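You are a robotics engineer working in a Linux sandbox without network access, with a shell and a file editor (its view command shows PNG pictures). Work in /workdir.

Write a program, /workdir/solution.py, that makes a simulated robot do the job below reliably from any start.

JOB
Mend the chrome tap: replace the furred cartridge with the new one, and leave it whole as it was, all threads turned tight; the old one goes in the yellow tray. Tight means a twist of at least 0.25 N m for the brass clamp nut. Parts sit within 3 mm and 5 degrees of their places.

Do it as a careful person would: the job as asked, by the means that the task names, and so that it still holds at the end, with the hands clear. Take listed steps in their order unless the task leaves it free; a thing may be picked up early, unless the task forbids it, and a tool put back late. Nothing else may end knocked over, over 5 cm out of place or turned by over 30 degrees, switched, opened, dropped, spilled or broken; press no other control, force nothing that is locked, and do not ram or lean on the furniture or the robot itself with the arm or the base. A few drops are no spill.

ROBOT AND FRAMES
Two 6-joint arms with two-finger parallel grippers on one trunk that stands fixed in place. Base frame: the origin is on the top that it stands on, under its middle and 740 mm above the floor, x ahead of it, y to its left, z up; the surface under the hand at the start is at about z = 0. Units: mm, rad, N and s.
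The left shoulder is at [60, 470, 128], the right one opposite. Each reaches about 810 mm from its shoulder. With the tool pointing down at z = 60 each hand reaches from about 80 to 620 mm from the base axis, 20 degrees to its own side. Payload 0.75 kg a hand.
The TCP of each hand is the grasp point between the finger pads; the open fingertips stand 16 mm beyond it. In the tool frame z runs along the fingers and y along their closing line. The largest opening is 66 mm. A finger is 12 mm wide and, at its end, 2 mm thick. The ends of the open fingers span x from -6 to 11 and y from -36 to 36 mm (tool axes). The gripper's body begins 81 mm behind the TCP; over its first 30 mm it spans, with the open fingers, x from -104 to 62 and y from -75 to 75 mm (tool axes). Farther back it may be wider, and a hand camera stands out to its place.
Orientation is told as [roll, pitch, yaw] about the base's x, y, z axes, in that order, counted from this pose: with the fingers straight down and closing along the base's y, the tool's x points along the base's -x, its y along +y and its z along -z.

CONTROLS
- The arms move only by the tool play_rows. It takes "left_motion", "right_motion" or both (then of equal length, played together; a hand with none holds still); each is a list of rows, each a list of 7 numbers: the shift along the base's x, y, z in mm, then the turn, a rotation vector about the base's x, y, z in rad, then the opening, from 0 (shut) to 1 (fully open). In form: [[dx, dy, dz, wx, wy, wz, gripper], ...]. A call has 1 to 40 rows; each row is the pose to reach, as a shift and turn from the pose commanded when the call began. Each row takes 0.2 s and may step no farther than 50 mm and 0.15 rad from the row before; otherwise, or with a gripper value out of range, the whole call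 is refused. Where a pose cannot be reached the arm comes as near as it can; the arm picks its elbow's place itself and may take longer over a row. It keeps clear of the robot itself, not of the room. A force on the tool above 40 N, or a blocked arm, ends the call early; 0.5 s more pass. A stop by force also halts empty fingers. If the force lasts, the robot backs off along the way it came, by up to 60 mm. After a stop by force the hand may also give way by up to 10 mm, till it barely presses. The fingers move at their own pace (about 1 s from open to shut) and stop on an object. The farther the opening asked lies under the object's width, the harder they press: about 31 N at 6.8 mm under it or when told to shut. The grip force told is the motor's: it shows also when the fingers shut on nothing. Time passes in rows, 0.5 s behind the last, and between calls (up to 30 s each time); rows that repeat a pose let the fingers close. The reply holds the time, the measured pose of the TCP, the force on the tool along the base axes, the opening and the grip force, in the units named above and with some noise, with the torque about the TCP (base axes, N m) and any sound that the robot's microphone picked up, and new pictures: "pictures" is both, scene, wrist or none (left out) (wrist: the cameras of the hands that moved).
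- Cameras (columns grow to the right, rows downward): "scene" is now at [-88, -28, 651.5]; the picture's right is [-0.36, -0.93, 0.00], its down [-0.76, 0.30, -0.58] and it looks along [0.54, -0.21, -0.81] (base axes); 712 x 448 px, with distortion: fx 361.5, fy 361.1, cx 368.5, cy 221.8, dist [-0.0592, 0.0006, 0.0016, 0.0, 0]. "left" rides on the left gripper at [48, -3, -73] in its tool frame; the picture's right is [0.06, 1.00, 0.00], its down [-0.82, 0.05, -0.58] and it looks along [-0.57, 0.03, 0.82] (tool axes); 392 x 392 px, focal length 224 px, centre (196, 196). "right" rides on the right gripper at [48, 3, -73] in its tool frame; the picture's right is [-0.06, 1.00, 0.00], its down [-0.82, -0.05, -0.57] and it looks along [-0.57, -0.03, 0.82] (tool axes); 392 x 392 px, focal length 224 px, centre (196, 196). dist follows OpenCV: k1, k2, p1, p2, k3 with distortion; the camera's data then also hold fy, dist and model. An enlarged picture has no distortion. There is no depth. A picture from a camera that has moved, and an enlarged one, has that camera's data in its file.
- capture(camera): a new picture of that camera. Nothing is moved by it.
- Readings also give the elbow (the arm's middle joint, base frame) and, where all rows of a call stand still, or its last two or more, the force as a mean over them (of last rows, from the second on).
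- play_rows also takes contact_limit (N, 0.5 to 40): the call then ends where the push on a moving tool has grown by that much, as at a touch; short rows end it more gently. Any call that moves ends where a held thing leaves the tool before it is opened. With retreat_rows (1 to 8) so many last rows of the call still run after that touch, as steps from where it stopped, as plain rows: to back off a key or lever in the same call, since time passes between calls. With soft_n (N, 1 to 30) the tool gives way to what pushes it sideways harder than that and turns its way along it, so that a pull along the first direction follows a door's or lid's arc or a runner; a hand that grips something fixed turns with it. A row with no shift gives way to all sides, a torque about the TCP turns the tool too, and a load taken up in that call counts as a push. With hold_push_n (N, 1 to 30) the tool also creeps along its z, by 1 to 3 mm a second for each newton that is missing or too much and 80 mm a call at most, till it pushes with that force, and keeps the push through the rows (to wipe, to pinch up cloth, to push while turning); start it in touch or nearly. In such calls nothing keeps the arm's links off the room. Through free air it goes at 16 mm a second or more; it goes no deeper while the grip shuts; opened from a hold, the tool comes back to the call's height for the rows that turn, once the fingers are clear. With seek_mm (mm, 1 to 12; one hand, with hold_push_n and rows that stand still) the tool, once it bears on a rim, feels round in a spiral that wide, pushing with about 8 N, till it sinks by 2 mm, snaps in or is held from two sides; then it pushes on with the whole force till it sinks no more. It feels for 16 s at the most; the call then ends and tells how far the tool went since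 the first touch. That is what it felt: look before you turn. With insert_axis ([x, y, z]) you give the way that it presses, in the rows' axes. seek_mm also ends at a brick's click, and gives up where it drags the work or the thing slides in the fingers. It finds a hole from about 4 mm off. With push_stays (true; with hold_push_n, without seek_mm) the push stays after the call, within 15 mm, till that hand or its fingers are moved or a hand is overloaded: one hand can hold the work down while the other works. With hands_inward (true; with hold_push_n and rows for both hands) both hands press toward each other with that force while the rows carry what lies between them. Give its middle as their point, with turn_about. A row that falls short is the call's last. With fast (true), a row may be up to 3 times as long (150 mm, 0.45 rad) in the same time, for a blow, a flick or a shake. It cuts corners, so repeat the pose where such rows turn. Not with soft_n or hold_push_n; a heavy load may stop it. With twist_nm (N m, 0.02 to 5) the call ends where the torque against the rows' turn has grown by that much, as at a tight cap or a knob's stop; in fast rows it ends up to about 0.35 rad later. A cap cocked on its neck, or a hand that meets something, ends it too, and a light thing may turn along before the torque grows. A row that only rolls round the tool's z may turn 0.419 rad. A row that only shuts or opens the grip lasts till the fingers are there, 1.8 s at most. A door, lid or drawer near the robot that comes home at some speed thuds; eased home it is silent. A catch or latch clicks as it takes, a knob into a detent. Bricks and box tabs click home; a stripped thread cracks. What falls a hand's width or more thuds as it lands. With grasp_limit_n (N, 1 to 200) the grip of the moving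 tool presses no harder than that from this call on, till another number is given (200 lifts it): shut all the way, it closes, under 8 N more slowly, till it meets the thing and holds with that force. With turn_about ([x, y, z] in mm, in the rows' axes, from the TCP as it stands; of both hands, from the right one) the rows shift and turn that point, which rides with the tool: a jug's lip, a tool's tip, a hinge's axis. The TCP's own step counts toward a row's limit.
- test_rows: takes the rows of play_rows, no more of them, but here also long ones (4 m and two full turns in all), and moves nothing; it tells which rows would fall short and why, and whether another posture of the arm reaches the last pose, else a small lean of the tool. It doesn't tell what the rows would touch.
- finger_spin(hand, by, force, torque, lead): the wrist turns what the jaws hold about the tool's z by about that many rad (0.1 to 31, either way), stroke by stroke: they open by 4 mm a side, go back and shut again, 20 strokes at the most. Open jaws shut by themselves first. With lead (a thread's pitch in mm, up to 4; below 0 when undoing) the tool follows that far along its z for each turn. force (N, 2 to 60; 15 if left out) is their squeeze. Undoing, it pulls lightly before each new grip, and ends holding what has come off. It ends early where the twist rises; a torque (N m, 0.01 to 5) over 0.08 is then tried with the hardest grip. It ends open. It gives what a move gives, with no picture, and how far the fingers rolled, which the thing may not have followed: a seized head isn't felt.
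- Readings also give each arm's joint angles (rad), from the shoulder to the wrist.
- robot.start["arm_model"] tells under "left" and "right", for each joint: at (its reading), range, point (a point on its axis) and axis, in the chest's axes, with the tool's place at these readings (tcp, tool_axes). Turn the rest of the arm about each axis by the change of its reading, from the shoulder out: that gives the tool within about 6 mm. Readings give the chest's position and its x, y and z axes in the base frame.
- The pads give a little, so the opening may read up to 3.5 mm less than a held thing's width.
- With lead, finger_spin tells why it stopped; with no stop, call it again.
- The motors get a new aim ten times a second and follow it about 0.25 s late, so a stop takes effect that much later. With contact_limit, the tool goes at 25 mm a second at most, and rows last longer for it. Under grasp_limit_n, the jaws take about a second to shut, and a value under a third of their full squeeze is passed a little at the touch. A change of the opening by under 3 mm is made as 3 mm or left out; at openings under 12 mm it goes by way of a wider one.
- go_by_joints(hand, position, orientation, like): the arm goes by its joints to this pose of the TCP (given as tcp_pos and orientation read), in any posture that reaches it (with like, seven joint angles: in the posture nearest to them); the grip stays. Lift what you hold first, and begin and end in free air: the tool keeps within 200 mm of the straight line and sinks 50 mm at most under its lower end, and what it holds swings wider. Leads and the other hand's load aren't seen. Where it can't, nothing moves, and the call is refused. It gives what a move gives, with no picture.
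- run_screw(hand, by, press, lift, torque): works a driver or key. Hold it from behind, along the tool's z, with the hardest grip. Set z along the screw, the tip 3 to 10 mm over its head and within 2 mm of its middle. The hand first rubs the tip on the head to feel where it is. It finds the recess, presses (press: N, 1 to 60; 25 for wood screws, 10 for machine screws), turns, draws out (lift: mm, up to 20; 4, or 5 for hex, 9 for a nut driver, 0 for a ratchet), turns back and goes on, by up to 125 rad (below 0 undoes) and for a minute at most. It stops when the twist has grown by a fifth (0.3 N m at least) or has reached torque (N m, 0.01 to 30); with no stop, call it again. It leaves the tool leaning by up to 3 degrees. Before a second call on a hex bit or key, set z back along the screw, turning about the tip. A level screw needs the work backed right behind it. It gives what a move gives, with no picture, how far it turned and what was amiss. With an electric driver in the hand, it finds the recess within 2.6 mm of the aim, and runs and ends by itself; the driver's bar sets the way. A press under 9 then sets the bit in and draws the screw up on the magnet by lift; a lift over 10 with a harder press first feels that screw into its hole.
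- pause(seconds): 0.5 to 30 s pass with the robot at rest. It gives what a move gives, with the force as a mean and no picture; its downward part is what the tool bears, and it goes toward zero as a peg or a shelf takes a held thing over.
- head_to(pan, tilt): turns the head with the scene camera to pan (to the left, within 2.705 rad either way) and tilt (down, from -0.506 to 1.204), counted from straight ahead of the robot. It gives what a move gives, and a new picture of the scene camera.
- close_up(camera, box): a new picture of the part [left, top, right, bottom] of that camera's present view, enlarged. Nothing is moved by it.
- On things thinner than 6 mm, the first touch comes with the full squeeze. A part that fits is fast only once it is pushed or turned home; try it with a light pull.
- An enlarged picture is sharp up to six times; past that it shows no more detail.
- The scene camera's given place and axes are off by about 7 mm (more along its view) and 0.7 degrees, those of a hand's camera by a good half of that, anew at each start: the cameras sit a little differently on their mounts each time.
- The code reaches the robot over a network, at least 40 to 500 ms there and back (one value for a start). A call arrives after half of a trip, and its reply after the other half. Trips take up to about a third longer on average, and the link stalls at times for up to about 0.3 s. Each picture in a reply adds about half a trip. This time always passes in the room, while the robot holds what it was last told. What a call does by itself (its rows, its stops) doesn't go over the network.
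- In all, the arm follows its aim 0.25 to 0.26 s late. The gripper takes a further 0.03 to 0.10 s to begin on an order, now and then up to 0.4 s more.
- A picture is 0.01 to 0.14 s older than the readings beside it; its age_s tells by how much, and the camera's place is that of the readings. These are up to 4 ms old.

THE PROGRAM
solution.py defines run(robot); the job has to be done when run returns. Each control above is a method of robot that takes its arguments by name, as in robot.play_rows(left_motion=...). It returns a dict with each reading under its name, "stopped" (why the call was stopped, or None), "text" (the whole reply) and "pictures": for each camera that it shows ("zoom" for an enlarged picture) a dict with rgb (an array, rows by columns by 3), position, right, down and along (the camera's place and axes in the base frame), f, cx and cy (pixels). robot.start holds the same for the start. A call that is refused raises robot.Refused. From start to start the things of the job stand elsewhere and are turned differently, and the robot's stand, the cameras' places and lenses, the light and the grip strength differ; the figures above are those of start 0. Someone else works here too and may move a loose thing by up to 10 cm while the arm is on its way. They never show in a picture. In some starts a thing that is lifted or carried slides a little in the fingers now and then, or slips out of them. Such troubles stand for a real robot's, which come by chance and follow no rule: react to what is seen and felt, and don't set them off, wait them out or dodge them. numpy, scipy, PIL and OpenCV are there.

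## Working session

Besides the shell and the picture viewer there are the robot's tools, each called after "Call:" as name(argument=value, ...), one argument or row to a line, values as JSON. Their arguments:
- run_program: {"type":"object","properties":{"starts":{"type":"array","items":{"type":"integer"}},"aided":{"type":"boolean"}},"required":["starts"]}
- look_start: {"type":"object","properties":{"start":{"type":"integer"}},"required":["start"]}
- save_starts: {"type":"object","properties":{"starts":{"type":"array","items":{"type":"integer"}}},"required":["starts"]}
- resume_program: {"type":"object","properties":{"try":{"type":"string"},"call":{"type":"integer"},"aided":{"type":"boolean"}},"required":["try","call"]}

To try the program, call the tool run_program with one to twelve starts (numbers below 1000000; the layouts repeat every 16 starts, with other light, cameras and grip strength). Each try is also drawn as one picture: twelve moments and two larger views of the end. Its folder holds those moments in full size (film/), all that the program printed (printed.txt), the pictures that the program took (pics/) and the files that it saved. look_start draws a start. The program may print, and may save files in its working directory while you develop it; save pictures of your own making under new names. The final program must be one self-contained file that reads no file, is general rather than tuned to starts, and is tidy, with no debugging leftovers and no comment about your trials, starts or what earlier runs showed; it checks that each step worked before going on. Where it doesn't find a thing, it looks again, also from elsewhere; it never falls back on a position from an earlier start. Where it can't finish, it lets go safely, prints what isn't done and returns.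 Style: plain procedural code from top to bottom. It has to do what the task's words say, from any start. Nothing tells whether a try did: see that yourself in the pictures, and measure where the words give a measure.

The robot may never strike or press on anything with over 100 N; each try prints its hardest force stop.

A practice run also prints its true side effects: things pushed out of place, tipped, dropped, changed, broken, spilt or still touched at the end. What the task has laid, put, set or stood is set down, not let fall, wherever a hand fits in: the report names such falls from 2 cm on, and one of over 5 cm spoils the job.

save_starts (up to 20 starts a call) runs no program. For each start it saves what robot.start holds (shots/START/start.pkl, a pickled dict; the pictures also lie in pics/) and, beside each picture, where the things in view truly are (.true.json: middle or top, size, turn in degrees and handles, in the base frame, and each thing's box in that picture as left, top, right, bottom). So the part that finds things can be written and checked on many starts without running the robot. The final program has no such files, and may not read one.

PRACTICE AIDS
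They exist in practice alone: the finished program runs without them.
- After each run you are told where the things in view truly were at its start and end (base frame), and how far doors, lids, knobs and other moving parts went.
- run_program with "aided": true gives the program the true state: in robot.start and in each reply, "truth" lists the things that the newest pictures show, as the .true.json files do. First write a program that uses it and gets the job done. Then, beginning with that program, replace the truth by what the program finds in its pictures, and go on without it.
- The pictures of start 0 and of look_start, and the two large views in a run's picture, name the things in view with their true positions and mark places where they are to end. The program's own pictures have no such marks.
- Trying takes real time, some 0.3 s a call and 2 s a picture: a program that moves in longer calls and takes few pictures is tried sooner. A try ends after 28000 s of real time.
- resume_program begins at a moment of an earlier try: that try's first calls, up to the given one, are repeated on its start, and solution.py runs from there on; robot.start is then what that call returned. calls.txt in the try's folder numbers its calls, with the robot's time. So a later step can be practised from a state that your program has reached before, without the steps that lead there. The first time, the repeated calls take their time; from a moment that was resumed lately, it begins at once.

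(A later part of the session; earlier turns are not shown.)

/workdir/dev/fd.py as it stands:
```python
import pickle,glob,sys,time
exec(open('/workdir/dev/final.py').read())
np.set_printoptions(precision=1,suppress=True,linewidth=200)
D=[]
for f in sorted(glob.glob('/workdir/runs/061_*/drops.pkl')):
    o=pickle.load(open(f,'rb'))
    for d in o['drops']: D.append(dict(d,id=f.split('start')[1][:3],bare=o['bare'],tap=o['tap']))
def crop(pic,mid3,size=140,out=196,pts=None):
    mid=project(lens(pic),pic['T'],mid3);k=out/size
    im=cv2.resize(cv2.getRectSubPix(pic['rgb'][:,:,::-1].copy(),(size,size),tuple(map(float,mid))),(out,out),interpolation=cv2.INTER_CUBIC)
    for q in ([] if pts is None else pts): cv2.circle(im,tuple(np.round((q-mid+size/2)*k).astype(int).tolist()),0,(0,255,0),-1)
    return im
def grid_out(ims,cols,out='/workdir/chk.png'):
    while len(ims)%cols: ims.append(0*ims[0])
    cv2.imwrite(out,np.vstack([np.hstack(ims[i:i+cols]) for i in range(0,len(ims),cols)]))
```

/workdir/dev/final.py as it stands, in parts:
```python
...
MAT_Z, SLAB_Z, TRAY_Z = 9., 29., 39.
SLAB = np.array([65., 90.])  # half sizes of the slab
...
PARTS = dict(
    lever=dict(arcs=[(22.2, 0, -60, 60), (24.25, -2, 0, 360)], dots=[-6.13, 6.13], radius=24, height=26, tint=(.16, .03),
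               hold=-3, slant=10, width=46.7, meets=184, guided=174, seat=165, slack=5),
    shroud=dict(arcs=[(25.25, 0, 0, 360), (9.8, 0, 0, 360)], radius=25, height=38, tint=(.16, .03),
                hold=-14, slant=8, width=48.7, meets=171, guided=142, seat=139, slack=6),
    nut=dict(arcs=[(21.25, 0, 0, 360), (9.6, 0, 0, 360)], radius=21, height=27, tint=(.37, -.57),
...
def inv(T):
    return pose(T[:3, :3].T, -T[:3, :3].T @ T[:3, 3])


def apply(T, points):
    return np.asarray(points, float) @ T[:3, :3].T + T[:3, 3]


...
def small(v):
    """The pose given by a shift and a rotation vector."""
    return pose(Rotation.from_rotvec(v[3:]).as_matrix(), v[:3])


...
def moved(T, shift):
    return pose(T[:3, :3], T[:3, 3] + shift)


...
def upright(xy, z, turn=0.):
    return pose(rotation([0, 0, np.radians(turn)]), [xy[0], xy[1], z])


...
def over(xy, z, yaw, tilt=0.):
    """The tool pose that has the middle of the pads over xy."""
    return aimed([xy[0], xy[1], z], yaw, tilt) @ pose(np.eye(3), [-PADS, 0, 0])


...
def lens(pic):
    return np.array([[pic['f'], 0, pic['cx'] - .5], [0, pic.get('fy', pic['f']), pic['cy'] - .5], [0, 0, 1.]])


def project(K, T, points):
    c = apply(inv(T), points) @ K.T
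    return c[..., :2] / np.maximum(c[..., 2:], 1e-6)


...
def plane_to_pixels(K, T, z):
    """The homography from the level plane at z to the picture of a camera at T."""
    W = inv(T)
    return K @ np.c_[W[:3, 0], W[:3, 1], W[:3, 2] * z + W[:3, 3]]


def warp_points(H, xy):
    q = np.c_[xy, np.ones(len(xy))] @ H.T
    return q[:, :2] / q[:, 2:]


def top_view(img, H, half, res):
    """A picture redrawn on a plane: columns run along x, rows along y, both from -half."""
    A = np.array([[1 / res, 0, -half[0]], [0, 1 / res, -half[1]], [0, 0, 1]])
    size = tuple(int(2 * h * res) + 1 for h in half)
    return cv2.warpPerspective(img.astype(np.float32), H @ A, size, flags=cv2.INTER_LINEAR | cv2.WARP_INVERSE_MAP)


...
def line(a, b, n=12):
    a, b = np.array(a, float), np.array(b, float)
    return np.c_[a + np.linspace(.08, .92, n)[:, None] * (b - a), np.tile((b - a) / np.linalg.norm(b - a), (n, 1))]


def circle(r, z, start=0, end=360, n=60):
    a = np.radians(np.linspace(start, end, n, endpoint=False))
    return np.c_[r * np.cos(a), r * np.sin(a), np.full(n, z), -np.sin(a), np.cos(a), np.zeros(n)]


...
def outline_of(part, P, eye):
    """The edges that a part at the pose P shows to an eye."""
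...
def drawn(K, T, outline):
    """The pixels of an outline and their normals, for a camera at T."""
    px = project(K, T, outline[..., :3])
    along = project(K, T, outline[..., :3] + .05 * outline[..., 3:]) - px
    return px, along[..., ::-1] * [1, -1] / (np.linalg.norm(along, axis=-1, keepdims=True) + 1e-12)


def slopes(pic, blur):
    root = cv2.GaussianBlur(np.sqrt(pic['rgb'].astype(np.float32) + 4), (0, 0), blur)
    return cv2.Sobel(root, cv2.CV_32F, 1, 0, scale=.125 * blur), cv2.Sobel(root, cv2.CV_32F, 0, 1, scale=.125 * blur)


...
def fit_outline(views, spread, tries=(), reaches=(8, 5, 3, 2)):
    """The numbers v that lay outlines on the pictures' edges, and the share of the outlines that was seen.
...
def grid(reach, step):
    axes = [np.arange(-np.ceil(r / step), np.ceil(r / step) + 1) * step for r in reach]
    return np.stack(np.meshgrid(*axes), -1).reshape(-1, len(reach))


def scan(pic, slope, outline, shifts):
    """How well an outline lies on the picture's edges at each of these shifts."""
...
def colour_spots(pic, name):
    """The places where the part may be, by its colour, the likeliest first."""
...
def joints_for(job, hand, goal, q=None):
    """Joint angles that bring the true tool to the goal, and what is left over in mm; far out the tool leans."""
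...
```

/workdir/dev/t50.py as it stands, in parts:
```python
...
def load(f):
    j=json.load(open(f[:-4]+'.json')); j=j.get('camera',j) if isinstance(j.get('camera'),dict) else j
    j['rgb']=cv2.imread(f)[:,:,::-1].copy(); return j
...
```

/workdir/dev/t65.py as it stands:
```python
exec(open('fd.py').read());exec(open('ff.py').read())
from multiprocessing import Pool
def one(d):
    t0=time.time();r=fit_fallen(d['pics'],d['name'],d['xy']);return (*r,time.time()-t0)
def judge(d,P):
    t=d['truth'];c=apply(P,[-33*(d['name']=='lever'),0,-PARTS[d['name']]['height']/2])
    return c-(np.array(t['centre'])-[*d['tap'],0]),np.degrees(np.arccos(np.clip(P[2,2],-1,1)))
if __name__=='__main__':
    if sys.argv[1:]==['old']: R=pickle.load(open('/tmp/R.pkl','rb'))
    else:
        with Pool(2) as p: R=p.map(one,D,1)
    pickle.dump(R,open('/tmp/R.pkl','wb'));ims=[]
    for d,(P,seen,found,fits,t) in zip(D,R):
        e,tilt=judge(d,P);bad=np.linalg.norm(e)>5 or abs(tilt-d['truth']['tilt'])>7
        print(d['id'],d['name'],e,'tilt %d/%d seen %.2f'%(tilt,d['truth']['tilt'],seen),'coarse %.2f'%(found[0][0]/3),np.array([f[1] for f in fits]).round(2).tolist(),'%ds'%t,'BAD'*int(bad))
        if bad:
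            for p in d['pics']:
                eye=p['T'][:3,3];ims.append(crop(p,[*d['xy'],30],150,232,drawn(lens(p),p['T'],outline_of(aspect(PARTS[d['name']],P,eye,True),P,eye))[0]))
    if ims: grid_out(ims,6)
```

View /workdir/chk.png

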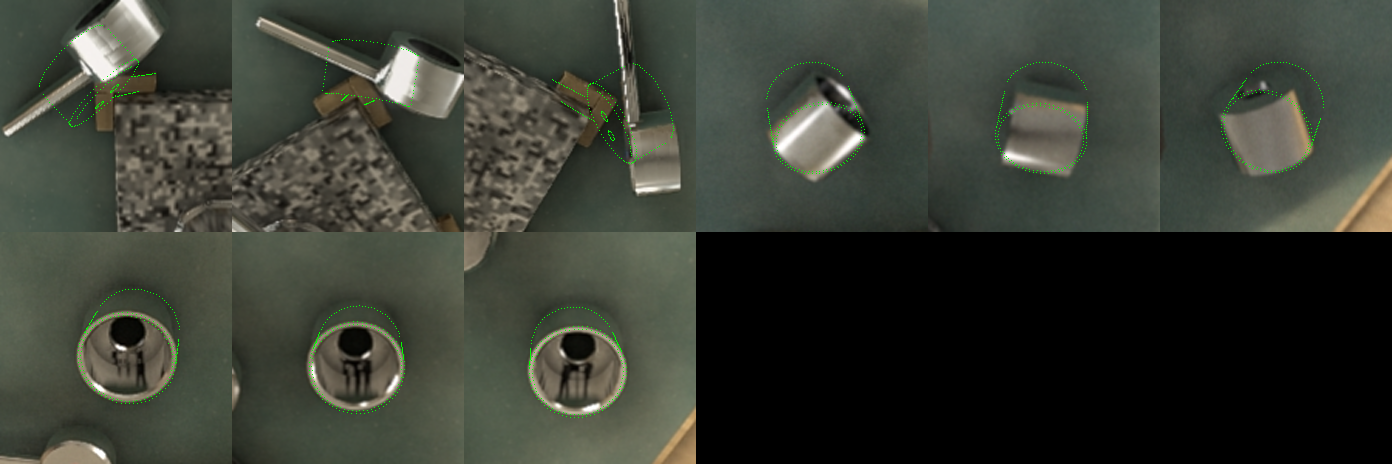

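```bash
cd /workdir/dev; cat > ff.py <<'E'
PARTS['lever'].update(bore=14.5,handle=[((-27,8.5,-4),(-88,8.5,-4))])
PARTS['shroud'].update(bore=23.5);PARTS['nut'].update(bore=17.5);PARTS['ring'].update(bore=9.6)
def floor_at(xy):
    """The height of the slab, the mat or the table at these places."""
    on_slab, on_mat = (np.abs(xy) < SLAB).all(-1), (np.abs(np.add(xy, [40, 0])) < [165, 300]).all(-1)
    return np.where(on_slab, SLAB_Z, MAT_Z * on_mat)

def resting(part, xy, floor, lean, turn):
    """The pose of a part whose middle is over xy and which touches the floor, leaning by so many degrees."""
    a, half = np.radians(lean), part['height'] / 2
    middle = upright(xy, floor + part['radius'] * abs(np.sin(a)) + half * abs(np.cos(a)), turn)
    return middle @ small([0, 0, 0, 0, a, 0]) @ upright((0, 0), half)

def aspect(part, P, eye, whole):
    """Those edges of a part, lying anyhow, that an eye can see; dots and handle only if the whole part is asked for."""
    x, y, z = apply(inv(P), eye)
    r, h, aside = part['radius'], part['height'], np.hypot(x, y)
    top, under, flank = z > .2 * aside, z < -h - .2 * aside, aside > 2 * r
    arcs = part['arcs'] * int(top) + [(r, -h, 0, 360), (part['bore'], -h, 0, 360)] * int(under)
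    arcs += [(r, level, -70, 70) for level, shown in ((0, top), (-h, under)) if flank and not shown]
    return dict(arcs=arcs, flanks=[(r, -h, 0)] * int(flank), dots=part.get('dots', []) * int(whole and top), pairs=part.get('handle', []) * whole)

def refine_fallen(pics, part, P, whole):
    def view(pic):
        eye = pic['T'][:3, 3]
        shape = aspect(part, P, eye, whole)
        return pic, lambda v: drawn(lens(pic), pic['T'], outline_of(shape, P @ small(v), eye))
    tries = [(0, 0, 0, 0, 0, a) for a in np.arange(-3.14, 3.14, .04)] * whole
    v, seen = fit_outline([view(pic) for pic in pics], [5, 5, 5, .2, .2, 3 if whole else 1e-5], tries, (6, 4, 3, 2))
    return P @ small(v), seen

def fit_fallen(pics, name, xy):
    part, coarse, found = PARTS[name], [slopes(pic, 2.5) for pic in pics], []
    floors, free = np.unique(floor_at(xy + grid((50, 50), 50))), (np.abs(xy) > SLAB + 65).any()
    shifts = np.vstack([grid((36, 36, 0), 3.5) + [0, 0, floor] for floor in floors])
    for lean in range(0, 181, 90 if free else 15):
        for turn in np.linspace(0, 360, 1 + int(23.5 * np.sin(np.radians(lean))), endpoint=False):
            P = resting(part, xy, 0, lean, turn)
            outlines = [outline_of(aspect(part, P, pic['T'][:3, 3], False), P, pic['T'][:3, 3])[::3] for pic in pics]
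            scores = sum(scan(*view, shifts) for view in zip(pics, coarse, outlines))
            found.append((scores.max() + .15 * (lean % 90 == 0), moved(P, shifts[np.argmax(scores)])))
    found.sort(key=lambda f: -f[0])
    fits=[refine_fallen(pics, part, P, False) for _, P in found[:8]]
    P, seen = max(fits, key=lambda fit: fit[1])
    return (*refine_fallen(pics, part, P, 'handle' in part),found,fits)

def change_spots(job, pic, name):
    """The places where the scene camera shows something new, the likeliest first."""
    part, middle, half = PARTS[name], np.array([-70., 0.]), np.array([230., 380.])
    H = plane_to_pixels(lens(pic), moved(pic['T'], np.r_[-middle, 0]), MAT_Z + 20)
    new, old = (cv2.GaussianBlur(np.sqrt(top_view(p['rgb'], H, half, .5) + 4), (0, 0), 1) for p in (pic, job['bare']))
    change = np.minimum(np.linalg.norm(new - old * np.median(new / old, (0, 1)), axis=2) / 2, 1)
    y, x = np.mgrid[:len(new), :new.shape[1]] * 2 - half[::-1, None, None]
    places = np.stack([x, y], -1) + middle
    for xy in warp_points(np.linalg.inv(H), project(lens(pic), pic['T'], job['known'])) + middle:
        change[np.linalg.norm(places - xy, axis=2) < 15] = 0
    inside = np.hypot(*np.mgrid[-16:17, -16:17]) * 2 < part['radius']
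    score = cv2.filter2D(change, -1, inside / inside.sum())
    spots = []
    while len(spots) < 4 and score.max() > .1:
        spots.append((places[np.unravel_index(np.argmax(score), score.shape)],score.max()))
        score[np.linalg.norm(places - spots[-1][0], axis=2) < 1.6 * PARTS[name]['radius']] = 0
    return spots,change
E
cat > t66.py <<'E'
exec(open('fd.py').read());exec(open('ff.py').read())
ims=[];prev={}
for d in D:
    pts=[circle(18,z)[:,:3] for z in (110,130,150,165)]+[line((0,0,160),(-95,0,160))[:,:3]]
    for e in prev.get(d['id'],[]): pts.append(circle(15,30)[:,:3]+[*e,0])
    sp,ch=change_spots(dict(bare=d['bare'],known=np.vstack(pts)),d['wide'],d['name'])
    prev.setdefault(d['id'],[]).append(d['xy'])
    print(d['id'],d['name'],[(int(np.linalg.norm(s-d['xy'])),round(float(v),2)) for s,v in sp],[int(np.linalg.norm(s-d['xy'])) for s in colour_spots(d['wide'],d['name'])])
    ims.append(cv2.resize((ch*255).astype(np.uint8),None,fx=.6,fy=.6,interpolation=cv2.INTER_AREA))
grid_out(ims,11)
E
python3 t66.py
```

```text
170 lever [(9, 0.96), (34, 0.95), (55, 0.88), (93, 0.72)] [7, 196, 283, 172]
170 shroud [(33, 0.9), (7, 0.87), (269, 0.87), (288, 0.77)] [10, 305, 394, 350]
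171 lever [(52, 0.96), (41, 0.93), (69, 0.77), (83, 0.67)] [54, 341, 278, 153]
171 shroud [(41, 0.99), (106, 0.96), (162, 0.88), (16, 0.8)] [9, 108, 253, 143]
171 nut [(82, 1.0), (50, 0.97), (47, 0.94), (60, 0.93)] [6, 130, 292, 304]
172 lever [(4, 0.98), (44, 0.92), (37, 0.9), (36, 0.86)] [3, 270, 274, 265]
172 shroud [(110, 0.92), (19, 0.84), (21, 0.81), (81, 0.78)] [66, 384, 257, 323]
172 nut [(16, 1.0), (17, 0.99), (100, 0.97), (92, 0.95)] [17, 390, 388, 192]
173 lever [(8, 1.0), (56, 0.96), (47, 0.93), (82, 0.68)] [15, 331, 77, 210]
173 shroud [(194, 0.96), (34, 0.9), (18, 0.89), (154, 0.87)] [165, 18, 57, 149]
174 lever [(7, 0.96), (58, 0.94), (92, 0.78), (200, 0.77)] [10, 188, 186, 292]
174 shroud [(82, 0.93), (286, 0.89), (385, 0.85), (33, 0.83)] [79, 104, 123, 217]
174 nut [(19, 1.0), (16, 0.99), (97, 0.95), (79, 0.83)] [12, 189, 265, 304]
175 lever [(72, 0.89), (8, 0.88), (35, 0.86), (49, 0.83)] [7, 185, 360, 200]
175 shroud [(111, 0.87), (3, 0.83), (116, 0.77), (123, 0.74)] [84, 105, 122, 283]
175 nut [(23, 1.0), (12, 1.0), (34, 0.99), (41, 0.93)] [9, 218, 399, 383]
176 lever [(24, 0.89), (29, 0.89), (43, 0.82), (54, 0.69)] [3, 314, 256, 274]
176 shroud [(26, 0.91), (22, 0.87), (129, 0.79), (31, 0.76)] [81, 11, 336, 341]
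176 nut [(12, 0.98), (38, 0.88), (80, 0.86), (235, 0.86)] [8, 284, 298, 124]
177 lever [(18, 1.0), (56, 0.98), (35, 0.78), (312, 0.75)] [18, 404, 351, 272]
177 shroud [(264, 0.98), (28, 0.84), (29, 0.83), (350, 0.82)] [244, 341, 185, 44]
178 lever [(25, 0.91), (16, 0.84), (345, 0.82), (266, 0.76)] [178, 55, 293, 149]
178 shroud [(10, 0.9), (36, 0.88), (236, 0.82), (137, 0.7)] [5, 139, 152, 150]
178 nut [(34, 1.0), (2, 1.0), (33, 0.96), (281, 0.9)] [6, 164, 350, 356]
179 lever [(10, 1.0), (63, 0.94), (265, 0.85), (44, 0.83)] [15, 295, 84, 186]
179 shroud [(36, 1.0), (96, 0.97), (126, 0.88), (136, 0.84)] [5, 95, 204, 130]
179 nut [(23, 1.0), (85, 1.0), (57, 0.99), (14, 0.98)] [9, 181, 338, 314]
180 lever [(44, 0.94), (88, 0.91), (40, 0.89), (6, 0.83)] [14, 93, 307, 157]
180 shroud [(134, 0.91), (243, 0.89), (204, 0.87), (23, 0.84)] [159, 177, 10, 130]
181 lever [(9, 0.89), (30, 0.83), (68, 0.76), (33, 0.62)] [7, 267, 271, 304]
181 shroud [(48, 0.91), (7, 0.83), (114, 0.79), (84, 0.74)] [7, 65, 217, 320]
181 nut [(19, 1.0), (18, 1.0), (26, 0.98), (60, 0.85)] [358, 345, 6, 184]
```

View /workdir/chk.png

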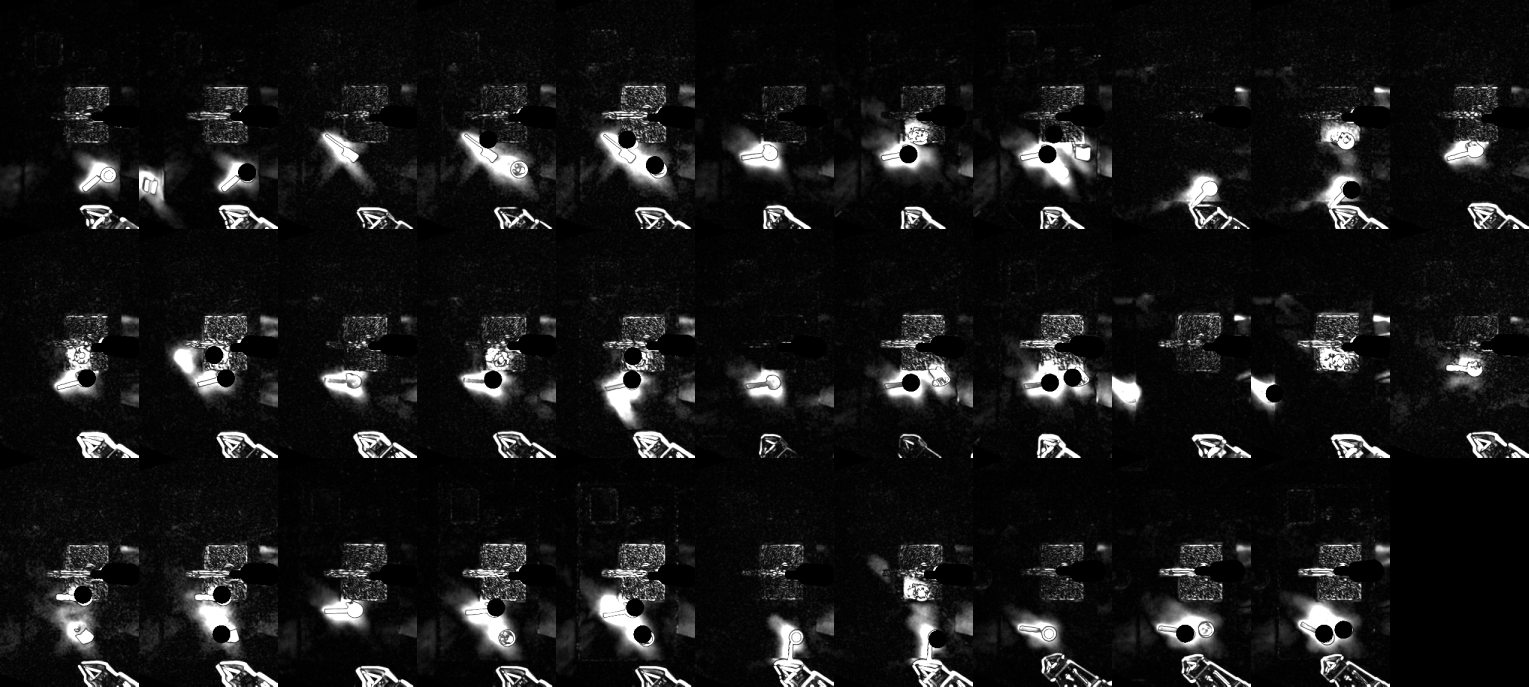

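```bash
cd /workdir/dev; python3 - <<'E'
s=open('ff.py').read();s=s[:s.index('def change_spots')];open('ff.py','w').write(s)
s=open('fd.py').read()
s=s.replace("def crop","for d in D:\n    if d['id']=='171' and d['name']=='lever': d['xy']=np.array([-45.,125.])\ndef crop",1);open('fd.py','w').write(s)
s=open('t65.py').read()
s=s.replace("        if bad:","        if bad or 60<d['truth']['tilt']<120:");open('t65.py','w').write(s)
E
time python3 t65.py
```

```text
170 lever [2.1 1.2 2.2] tilt 178/180 seen 0.94 coarse 0.97 [0.92, 0.75, 0.5, 0.48, 0.46, 0.5, 0.44, 0.47] 5s 
170 shroud [ 2.  -1.7 -0.8] tilt 85/90 seen 0.73 coarse 0.89 [0.73, 0.66, 0.72, 0.68, 0.64, 0.67, 0.63, 0.73] 3s 
171 lever [-0.1  0.5  0.2] tilt 91/90 seen 0.82 coarse 0.77 [0.78, 0.83, 0.8, 0.8, 0.73, 0.58, 0.8, 0.71] 10s 
171 shroud [1.9 0.5 1.7] tilt 178/180 seen 0.93 coarse 0.91 [0.93, 0.86, 0.6, 0.64, 0.64, 0.56, 0.66, 0.65] 3s 
171 nut [ 0.6 -0.3  0.4] tilt 31/32 seen 0.93 coarse 0.89 [0.94, 0.93, 0.79, 0.88, 0.51, 0.91, 0.92, 0.82] 10s 
172 lever [ 1.1  0.1 -0.2] tilt 9/10 seen 0.85 coarse 0.85 [0.8, 0.79, 0.79, 0.61, 0.68, 0.81, 0.68, 0.79] 20s 
172 shroud [0.7 0.1 1.1] tilt 178/180 seen 0.74 coarse 0.85 [0.73, 0.7, 0.75, 0.65, 0.68, 0.71, 0.6, 0.74] 18s 
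172 nut [ 1.8  0.  -0.4] tilt 179/180 seen 0.90 coarse 1.02 [0.9, 0.68, 0.57, 0.64, 0.65, 0.66, 0.67, 0.62] 5s 
173 lever [1.5 2.4 1. ] tilt 4/0 seen 0.84 coarse 0.76 [0.79, 0.55, 0.52, 0.6, 0.47, 0.5, 0.5, 0.47] 4s 
173 shroud [ 0.7  0.3 -0.2] tilt 0/0 seen 0.82 coarse 0.87 [0.68, 0.83, 0.73, 0.66, 0.64, 0.81, 0.65, 0.62] 14s 
174 lever [ 1.5 -0.  -0.3] tilt 26/25 seen 0.89 coarse 0.87 [0.8, 0.77, 0.75, 0.82, 0.83, 0.72, 0.57, 0.79] 10s 
174 shroud [-0.1 -1.1 -0.2] tilt 0/0 seen 0.89 coarse 0.88 [0.72, 0.89, 0.67, 0.72, 0.61, 0.81, 0.6, 0.88] 10s 
174 nut [-0.1 -1.7 -0.3] tilt 0/0 seen 1.00 coarse 1.05 [1.0, 0.66, 0.58, 0.58, 0.52, 0.54, 0.57, 0.51] 3s 
175 lever [ 1.   0.  -0.4] tilt 13/13 seen 0.87 coarse 0.82 [0.86, 0.85, 0.8, 0.75, 0.8, 0.67, 0.76, 0.69] 11s 
175 shroud [ 0.2 -1.3 -0.2] tilt 1/0 seen 0.81 coarse 0.78 [0.81, 0.68, 0.78, 0.79, 0.62, 0.74, 0.76, 0.48] 11s 
175 nut [ 2.  -0.  -0.1] tilt 89/90 seen 0.90 coarse 0.87 [0.91, 0.88, 0.66, 0.92, 0.87, 0.63, 0.64, 0.6] 3s 
176 lever [0.1 0.1 0.2] tilt 1/0 seen 0.82 coarse 0.81 [0.73, 0.37, 0.72, 0.74, 0.6, 0.72, 0.75, 0.72] 10s 
176 shroud [2.  0.  0.8] tilt 141/142 seen 0.82 coarse 0.83 [0.84, 0.84, 0.75, 0.72, 0.75, 0.75, 0.65, 0.64] 10s 
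176 nut [ 2.3 -1.5 -4.7] tilt 176/180 seen 0.81 coarse 0.95 [0.86, 0.77, 0.79, 0.65, 0.81, 0.68, 0.78, 0.69] 21s BAD
177 lever [ 1.5  2.2 -2.4] tilt 178/180 seen 0.92 coarse 0.87 [0.95, 0.81, 0.53, 0.51, 0.55, 0.54, 0.48, 0.53] 4s 
177 shroud [ 2.2 -1.3 -0.4] tilt 0/0 seen 0.75 coarse 0.72 [0.71, 0.76, 0.61, 0.61, 0.52, 0.75, 0.72, 0.5] 13s 
178 lever [ 1.2  0.8 -0.2] tilt 1/0 seen 0.82 coarse 0.84 [0.77, 0.56, 0.55, 0.65, 0.62, 0.63, 0.76, 0.61] 10s 
178 shroud [ 1.4  2.2 -1. ] tilt 90/90 seen 0.74 coarse 0.80 [0.68, 0.76, 0.77, 0.62, 0.72, 0.62, 0.63, 0.63] 3s 
178 nut [ 3.  -0.5  0.2] tilt 90/90 seen 0.86 coarse 0.92 [0.86, 0.89, 0.66, 0.85, 0.9, 0.64, 0.96, 0.94] 3s 
179 lever [ 0.8 -0.5 -0.1] tilt 14/14 seen 0.88 coarse 0.93 [0.83, 0.82, 0.86, 0.78, 0.8, 0.73, 0.83, 0.72] 14s 
179 shroud [0.9 0.9 0.7] tilt 0/180 seen 0.81 coarse 0.88 [0.77, 0.81, 0.62, 0.56, 0.55, 0.65, 0.64, 0.59] 3s BAD
179 nut [ 1.8 -0.3  0.8] tilt 87/90 seen 0.90 coarse 0.92 [0.9, 0.9, 0.76, 0.73, 0.84, 0.62, 0.65, 0.58] 21s 
180 lever [ 2.8 -0.4  0.5] tilt 178/180 seen 0.88 coarse 0.89 [0.89, 0.71, 0.47, 0.53, 0.54, 0.47, 0.49, 0.51] 3s 
180 shroud [-0.5  0.3 -0.5] tilt 3/0 seen 0.75 coarse 0.77 [0.77, 0.69, 0.46, 0.77, 0.75, 0.61, 0.66, 0.74] 16s 
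181 lever [-0.3 -0.4  0.4] tilt 178/180 seen 0.89 coarse 0.93 [0.9, 0.72, 0.48, 0.42, 0.5, 0.48, 0.48, 0.45] 3s 
181 shroud [-0.1  0.2  0.9] tilt 179/180 seen 0.88 coarse 0.87 [0.84, 0.9, 0.59, 0.67, 0.6, 0.61, 0.62, 0.55] 3s 
181 nut [-0.6 -1.6 -2. ] tilt 178/180 seen 0.97 coarse 1.04 [0.96, 0.97, 0.96, 0.77, 0.95, 0.95, 0.95, 0.95] 6s 
real	2m34.756s
user	4m49.603s
sys	0m5.244s
```

View /workdir/chk.png

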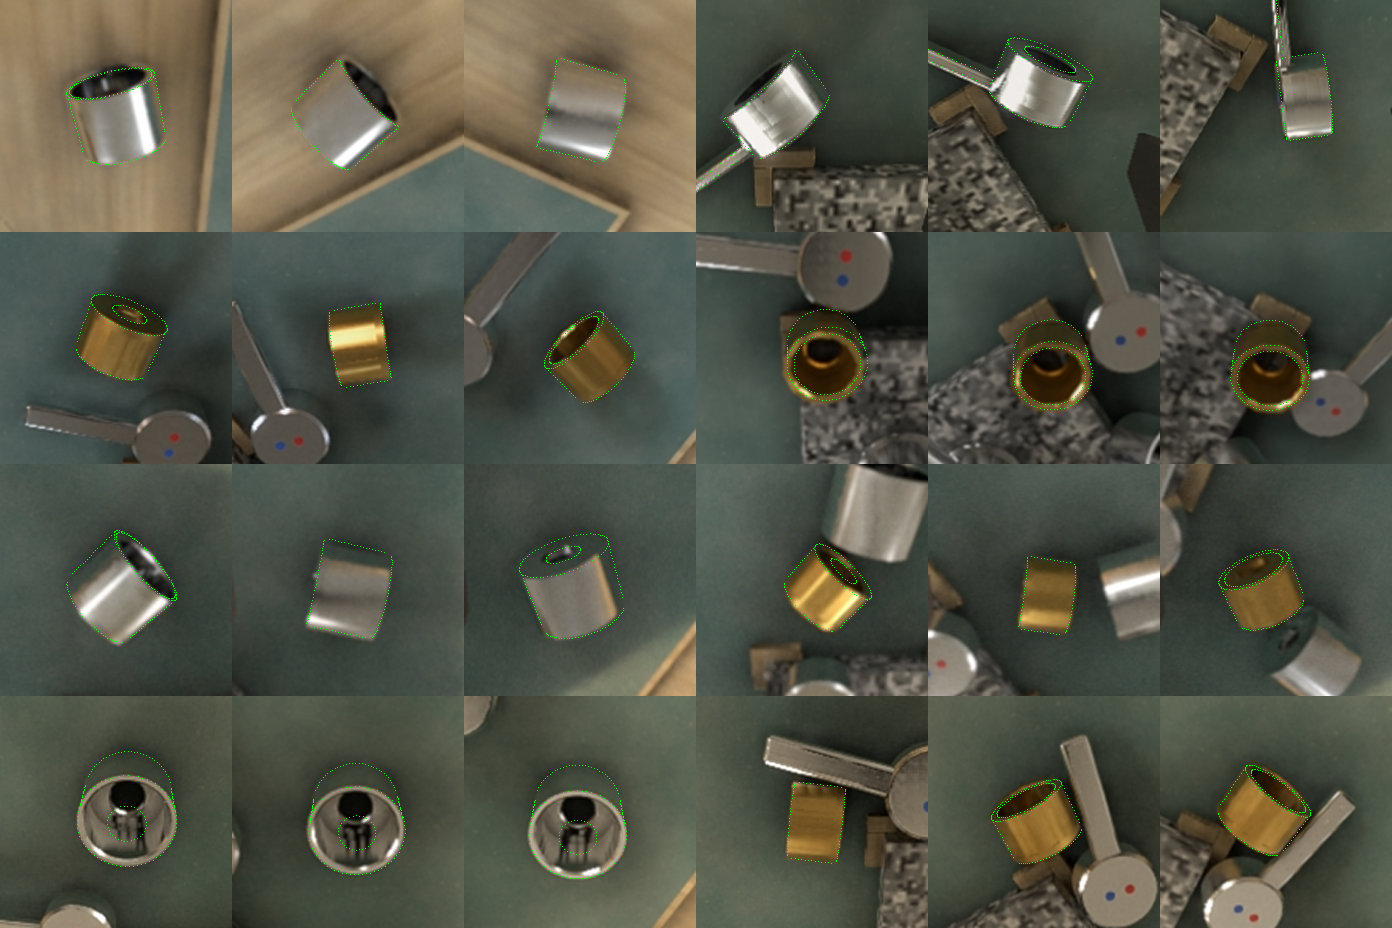

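```bash
cd /workdir/dev; python3 - <<'E'
s=open('ff.py').read()
s=s.replace("    arcs += [(r, level, -70","    arcs += [(9.6, -2, 50, 310)] * int(z < -h - 1.4 * aside and 'dots' not in part)\n    arcs += [(r, level, -70")
s=s.replace("found[:8]","found[:6]")
open('ff.py','w').write(s)
E
python3 t65.py | cut -c1-150
cat > t67.py <<'E'
exec(open('fd.py').read());exec(open('ff.py').read())
from multiprocessing import Pool
J=[];prev={}
for d in D:
    prev.setdefault(d['id'],[]).append(d['xy'])
    for xy in [(-30,55),(30,55),(-100,100),(-20,170)]:
        xy=np.array(xy,float)
        if min(np.linalg.norm(xy-e) for e in prev[d['id']])>70 and np.linalg.norm(xy-d['xy'])<105: J.append((d,xy))
def one(j):
    d,xy=j;P,seen,_,_=fit_fallen(d['pics'],d['name'],xy);return d['id'],d['name'],xy,P[:3,3],np.degrees(np.arccos(P[2,2])).round(),round(seen,2)
with Pool(2) as p:
    for r in p.map(one,J,1): print(*r)
E
time python3 t67.py
```

```text
170 lever [2.1 1.2 2.2] tilt 178/180 seen 0.94 coarse 0.97 [0.92, 0.75, 0.5, 0.48, 0.46, 0.5] 2s 
170 shroud [ 2.  -1.7 -0.9] tilt 85/90 seen 0.75 coarse 0.89 [0.73, 0.66, 0.72, 0.68, 0.67, 0.62] 2s 
171 lever [-0.1  0.5  0.2] tilt 91/90 seen 0.82 coarse 0.77 [0.78, 0.83, 0.8, 0.8, 0.73, 0.58] 8s 
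171 shroud [1.9 0.5 1.3] tilt 179/180 seen 0.92 coarse 0.91 [0.92, 0.86, 0.6, 0.64, 0.64, 0.56] 2s 
171 nut [ 0.6 -0.3  0.4] tilt 31/32 seen 0.93 coarse 0.89 [0.94, 0.93, 0.79, 0.88, 0.91, 0.92] 8s 
172 lever [ 1.1  0.1 -0.2] tilt 9/10 seen 0.85 coarse 0.85 [0.8, 0.79, 0.79, 0.61, 0.68, 0.81] 16s 
172 shroud [ 0.5 -0.1  0.7] tilt 178/180 seen 0.79 coarse 0.84 [0.78, 0.7, 0.65, 0.67, 0.67, 0.65] 9s 
172 nut [ 1.8  0.1 -0.5] tilt 179/180 seen 0.91 coarse 1.02 [0.91, 0.68, 0.57, 0.64, 0.65, 0.66] 4s 
173 lever [1.5 2.4 1. ] tilt 4/0 seen 0.84 coarse 0.76 [0.79, 0.55, 0.52, 0.6, 0.47, 0.5] 3s 
173 shroud [ 0.7  0.3 -0.2] tilt 0/0 seen 0.82 coarse 0.84 [0.83, 0.62, 0.73, 0.66, 0.81, 0.59] 9s 
174 lever [ 1.5 -0.  -0.3] tilt 26/25 seen 0.89 coarse 0.87 [0.8, 0.77, 0.75, 0.82, 0.83, 0.72] 8s 
174 shroud [-0.1 -1.1 -0.2] tilt 0/0 seen 0.89 coarse 0.87 [0.89, 0.68, 0.72, 0.81, 0.59, 0.88] 8s 
174 nut [-0.1 -1.7 -0.3] tilt 0/0 seen 1.00 coarse 1.05 [1.0, 0.6, 0.58, 0.58, 0.52, 0.54] 2s 
175 lever [ 1.   0.  -0.4] tilt 13/13 seen 0.87 coarse 0.82 [0.86, 0.85, 0.8, 0.75, 0.8, 0.67] 8s 
175 shroud [ 0.2 -1.3 -0.2] tilt 1/0 seen 0.81 coarse 0.78 [0.81, 0.65, 0.78, 0.79, 0.74, 0.76] 8s 
175 nut [ 2.  -0.  -0.1] tilt 89/90 seen 0.90 coarse 0.87 [0.91, 0.88, 0.92, 0.87, 0.64, 0.63] 2s 
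176 lever [-0.  -0.   0.5] tilt 2/0 seen 0.81 coarse 0.81 [0.73, 0.37, 0.72, 0.74, 0.6, 0.72] 9s 
176 shroud [ 2.  -0.1  0.8] tilt 141/142 seen 0.85 coarse 0.82 [0.85, 0.8, 0.75, 0.72, 0.75, 0.64] 9s 
176 nut [ 1.7 -1.2 -2.4] tilt 178/180 seen 0.86 coarse 0.95 [0.88, 0.78, 0.68, 0.78, 0.69, 0.64] 11s 
177 lever [ 1.5  2.2 -2.4] tilt 178/180 seen 0.92 coarse 0.87 [0.95, 0.81, 0.53, 0.51, 0.55, 0.54] 3s 
177 shroud [ 2.2 -1.3 -0.4] tilt 0/0 seen 0.75 coarse 0.72 [0.76, 0.61, 0.65, 0.61, 0.75, 0.72] 13s 
178 lever [ 1.2  0.8 -0.2] tilt 1/0 seen 0.82 coarse 0.84 [0.77, 0.56, 0.55, 0.65, 0.62, 0.63] 9s 
178 shroud [ 1.4  2.2 -1. ] tilt 90/90 seen 0.74 coarse 0.76 [0.64, 0.76, 0.77, 0.62, 0.72, 0.62] 3s 
178 nut [ 2.9 -0.4 -0.2] tilt 90/90 seen 0.89 coarse 0.92 [0.86, 0.89, 0.85, 0.9, 0.64, 0.7] 3s 
179 lever [ 0.8 -0.5 -0.1] tilt 14/14 seen 0.88 coarse 0.93 [0.83, 0.82, 0.86, 0.78, 0.8, 0.73] 13s 
179 shroud [0.8 1.1 2.2] tilt 179/180 seen 0.87 coarse 0.90 [0.86, 0.81, 0.62, 0.56, 0.55, 0.65] 3s 
179 nut [ 1.8 -0.3  0.8] tilt 87/90 seen 0.90 coarse 0.92 [0.9, 0.9, 0.76, 0.73, 0.84, 0.83] 9s 
180 lever [ 2.8 -0.4  0.5] tilt 178/180 seen 0.88 coarse 0.89 [0.89, 0.71, 0.47, 0.53, 0.54, 0.47] 3s 
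180 shroud [-0.5  0.3 -0.5] tilt 3/0 seen 0.75 coarse 0.77 [0.77, 0.62, 0.46, 0.77, 0.75, 0.61] 20s 
181 lever [-0.3 -0.4  0.4] tilt 178/180 seen 0.89 coarse 0.93 [0.9, 0.72, 0.48, 0.42, 0.5, 0.48] 3s 
181 shroud [-0.1  0.2  0.5] tilt 179/180 seen 0.88 coarse 0.87 [0.84, 0.89, 0.59, 0.67, 0.6, 0.61] 3s 
181 nut [-0.6 -1.6 -1.9] tilt 178/180 seen 0.96 coarse 1.04 [0.95, 0.95, 0.73, 0.95, 0.95, 0.95] 10s 
170 lever [-20. 170.] [ 10.5 208.4  33.2] 98.0 0.45
171 lever [-30.  55.] [-42.9  53.3  36.3] 89.0 0.64
171 lever [30. 55.] [-6.5 73.2 27.1] 25.0 0.58
171 nut [30. 55.] [36.  67.4 34.4] 64.0 0.66
172 lever [-30.  55.] [-19.9  97.3  56.2] 83.0 0.54
173 lever [-20. 170.] [-23.8 147.3  36.3] 98.0 0.4
173 shroud [-100.  100.] [-60.6  87.4  50.5] 18.0 0.57
173 shroud [-20. 170.] [  7.2 146.7  35.4] 92.0 0.39
174 lever [30. 55.] [28.4 61.2 35.5] 93.0 0.58
174 lever [-100.  100.] [-67.5 112.8  35.7] 111.0 0.53
174 shroud [30. 55.] [-11.8  51.7  50.9] 119.0 0.61
174 shroud [-100.  100.] [-67.6  83.4  22.6] 151.0 0.57
175 lever [30. 55.] [32.5 74.5 34.8] 54.0 0.54
175 shroud [30. 55.] [13.  67.9 24.1] 120.0 0.63
176 lever [-30.  55.] [-34.7  98.6  33.7] 112.0 0.61
176 shroud [-30.  55.] [-27.6  31.1  33.8] 90.0 0.68
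177 shroud [-100.  100.] [-58.8  79.8  48.6] 7.0 0.55
178 lever [-100.  100.] [-74.7  82.9  31.5] 81.0 0.51
178 lever [-20. 170.] [-26.6 117.1  29.2] 92.0 0.43
178 nut [-100.  100.] [-65.   83.3  20.4] 143.0 0.51
179 lever [30. 55.] [18.8 73.9 49.9] 39.0 0.65
180 lever [-20. 170.] [ -3.  193.7  27.5] 93.0 0.48
180 shroud [-100.  100.] [-60.4  86.   43.9] 6.0 0.62
181 nut [-30.  55.] [-45.   61.5  28.4] 11.0 0.67
real	1m52.154s
user	3m25.345s
sys	0m4.608s
```

```bash
cd /workdir
cat runs/057_start1013/printed.txt; tail -12 runs/057_start1013/calls.txt | cut -c1-220; ls runs/061_start172/state* runs/061_start181/state* runs/061_start170/state*
cd dev; cat > t68.py <<'E'
import pickle,json
exec(open('/workdir/dev/final.py').read())
np.set_printoptions(precision=2,suppress=True,linewidth=200)
import glob
def offline(f):
    job=pickle.load(open(f,'rb'));d=f.rsplit('/',1)[0]
    for l in open(d+'/log.jsonl'):
        r=json.loads(l)
        if r['n']<=job['n'] and 'left_tcp_pos' in r['r']: job['now']=r['r']
    return job
if __name__=='__main__':
  for s in (170,172,181):
    job=offline(sorted(glob.glob('/workdir/runs/061_start%d/state*'%s))[-1])
    print(s,job['left']['range'].T)
    for xy in [(-140,170),(-140,140),(-100,150),(-30,190)]:
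        for t in (-42,0,52):
            q=joints_for(job,'left',over(xy,150,0,0))[0];q=joints_for(job,'left',over(xy,150,0,t),q)[0]
            q2,m=joints_for(job,'left',over(xy,35,0,t),q);print(xy,t,q,q2,round(m,1))
E
python3 t68.py
```

```text
Setback: the nut slipped out of the fingers.
Stopped: the left hand cannot reach [-23.  81. 206.]. Not done: put the nut back; put the shroud back; put the lever back.
The hands are not clear: the left hand cannot reach [-37.  90. 228.].
885 1034.9 s play_rows
886 1036.0 s pause
887 1036.0 s close_up
888 1039.7 s play_rows
889 1040.7 s play_rows
890 1041.8 s pause
891 1041.9 s close_up
892 1046.6 s play_rows
893 1047.7 s pause
894 1047.8 s close_up
895 1050.7 s play_rows
896 1052.4 s play_rows
runs/061_start170/state_124.pkl
runs/061_start170/state_89.pkl
runs/061_start172/state_127.pkl
runs/061_start172/state_193.pkl
runs/061_start172/state_87.pkl
runs/061_start181/state_125.pkl
runs/061_start181/state_198.pkl
runs/061_start181/state_88.pkl
170 [[-3.05 -1.82  0.03 -3.05 -1.83 -3.05]
 [ 3.05  1.22  3.11  3.05  2.2   3.05]]
(-140, 170) -42 [0.68 0.27 1.66 0.43 1.8  0.61] [0.68 0.46 1.8  0.42 1.51 0.47] 0.0
(-140, 170) 0 [ 0.94 -0.07  1.93 -0.02  1.3   0.9 ] [ 0.94  0.11  2.14 -0.02  0.91  0.9 ] 0.0
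(-140, 170) 52 [ 1.44 -0.16  2.29 -1.05  1.16  1.93] [ 1.44  0.16  2.42 -1.29  0.97  2.41] 0.0
(-140, 140) -42 [0.73 0.33 1.57 0.46 1.81 0.67] [0.73 0.51 1.71 0.45 1.52 0.53] 0.0
(-140, 140) 0 [ 0.99  0.01  1.84 -0.02  1.31  0.95] [ 0.99  0.18  2.04 -0.02  0.93  0.95] 0.0
(-140, 140) 52 [ 1.46 -0.06  2.19 -1.04  1.17  1.92] [ 1.45  0.23  2.31 -1.25  0.99  2.36] 0.0
(-100, 150) -42 [0.66 0.41 1.45 0.43 1.88 0.62] [0.66 0.58 1.59 0.41 1.6  0.49] 0.0
(-100, 150) 0 [ 0.88  0.06  1.77 -0.02  1.32  0.85] [ 0.88  0.22  1.98 -0.02  0.96  0.85] 0.0
(-100, 150) 52 [ 1.32 -0.07  2.2  -1.09  1.07  1.86] [ 1.31  0.22  2.32 -1.36  0.91  2.33] 0.0
(-30, 190) -42 [0.51 0.54 1.24 0.35 2.01 0.52] [0.51 0.68 1.39 0.32 1.73 0.41] 0.0
(-30, 190) 0 [ 0.68  0.13  1.68 -0.02  1.34  0.64] [ 0.68  0.28  1.89 -0.02  0.99  0.64] 0.0
(-30, 190) 52 [ 1.04 -0.1   2.23 -1.16  0.85  1.73] [ 1.03  0.2   2.36 -1.58  0.76  2.33] 0.0
172 [[-3.05 -1.82  0.03 -3.05 -1.83 -3.05]
 [ 3.05  1.22  3.11  3.05  2.2   3.05]]
(-140, 170) -42 [0.88 0.04 1.98 0.51 1.62 0.77] [0.88 0.28 2.12 0.53 1.29 0.57] 0.0
(-140, 170) 0 [ 1.25 -0.23  2.09 -0.03  1.26  1.26] [ 1.25 -0.03  2.31 -0.03  0.84  1.26] 0.0
(-140, 170) 52 [ 1.84 -0.14  2.26 -0.91  1.4   2.17] [ 1.84  0.18  2.4  -1.01  1.13  2.54] 0.0
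(-140, 140) -42 [0.93 0.11 1.88 0.54 1.61 0.82] [0.93 0.33 2.02 0.55 1.31 0.63] 0.0
(-140, 140) 0 [ 1.29 -0.14  1.99 -0.03  1.27  1.29] [ 1.29  0.05  2.21 -0.03  0.86  1.29] 0.0
(-140, 140) 52 [ 1.81 -0.05  2.16 -0.92  1.39  2.15] [ 1.81  0.24  2.29 -1.02  1.14  2.49] 0.0
(-100, 150) -42 [0.83 0.17 1.81 0.49 1.67 0.75] [0.83 0.38 1.95 0.5  1.37 0.58] 0.0
(-100, 150) 0 [ 1.15 -0.12  1.98 -0.03  1.27  1.15] [ 1.15  0.06  2.19 -0.03  0.87  1.15] 0.0
(-100, 150) 52 [ 1.69 -0.1   2.22 -0.97  1.3   2.08] [ 1.68  0.2   2.35 -1.11  1.07  2.48] 0.0
(-30, 190) -42 [0.64 0.25 1.7  0.39 1.78 0.61] [0.64 0.44 1.84 0.38 1.48 0.48] 0.0
(-30, 190) 0 [ 0.89 -0.11  1.97 -0.03  1.27  0.89] [ 0.89  0.07  2.18 -0.03  0.87  0.89] 0.0
(-30, 190) 52 [ 1.42 -0.22  2.35 -1.07  1.11  1.96] [ 1.42  0.12  2.49 -1.34  0.92  2.48] 0.0
181 [[-3.05 -1.82  0.03 -3.05 -1.83 -3.05]
 [ 3.05  1.22  3.11  3.05  2.2   3.05]]
(-140, 170) -42 [0.93 0.15 1.83 0.64 1.6  0.82] [0.93 0.37 1.96 0.65 1.31 0.63] 0.0
(-140, 170) 0 [ 1.27 -0.09  1.94  0.06  1.26  1.27] [1.27 0.09 2.15 0.06 0.87 1.27] 0.0
(-140, 170) 52 [ 1.78 -0.01  2.11 -0.83  1.38  2.11] [ 1.78  0.27  2.23 -0.93  1.14  2.45] 0.0
(-140, 140) -42 [0.97 0.23 1.72 0.66 1.61 0.87] [0.97 0.43 1.86 0.67 1.33 0.68] 0.0
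(-140, 140) 0 [ 1.3  -0.    1.84  0.06  1.28  1.3 ] [1.29 0.17 2.04 0.06 0.9  1.3 ] 0.0
(-140, 140) 52 [ 1.76  0.08  2.   -0.84  1.38  2.08] [ 1.76  0.33  2.11 -0.93  1.16  2.4 ] 0.0
(-100, 150) -42 [0.88 0.27 1.66 0.62 1.67 0.81] [0.88 0.46 1.79 0.62 1.4  0.64] 0.0
(-100, 150) 0 [1.18 0.01 1.82 0.06 1.28 1.18] [1.18 0.18 2.03 0.06 0.9  1.18] 0.0
(-100, 150) 52 [ 1.64  0.03  2.06 -0.89  1.3   2.03] [ 1.64  0.3   2.18 -1.01  1.09  2.38] 0.0
(-30, 190) -42 [0.7  0.33 1.56 0.53 1.79 0.67] [0.7  0.51 1.7  0.51 1.5  0.53] 0.0
(-30, 190) 0 [0.95 0.   1.83 0.06 1.28 0.95] [0.95 0.17 2.04 0.06 0.9  0.95] 0.0
(-30, 190) 52 [ 1.41 -0.08  2.2  -0.97  1.12  1.94] [ 1.41  0.22  2.32 -1.2   0.94  2.39] 0.0
```

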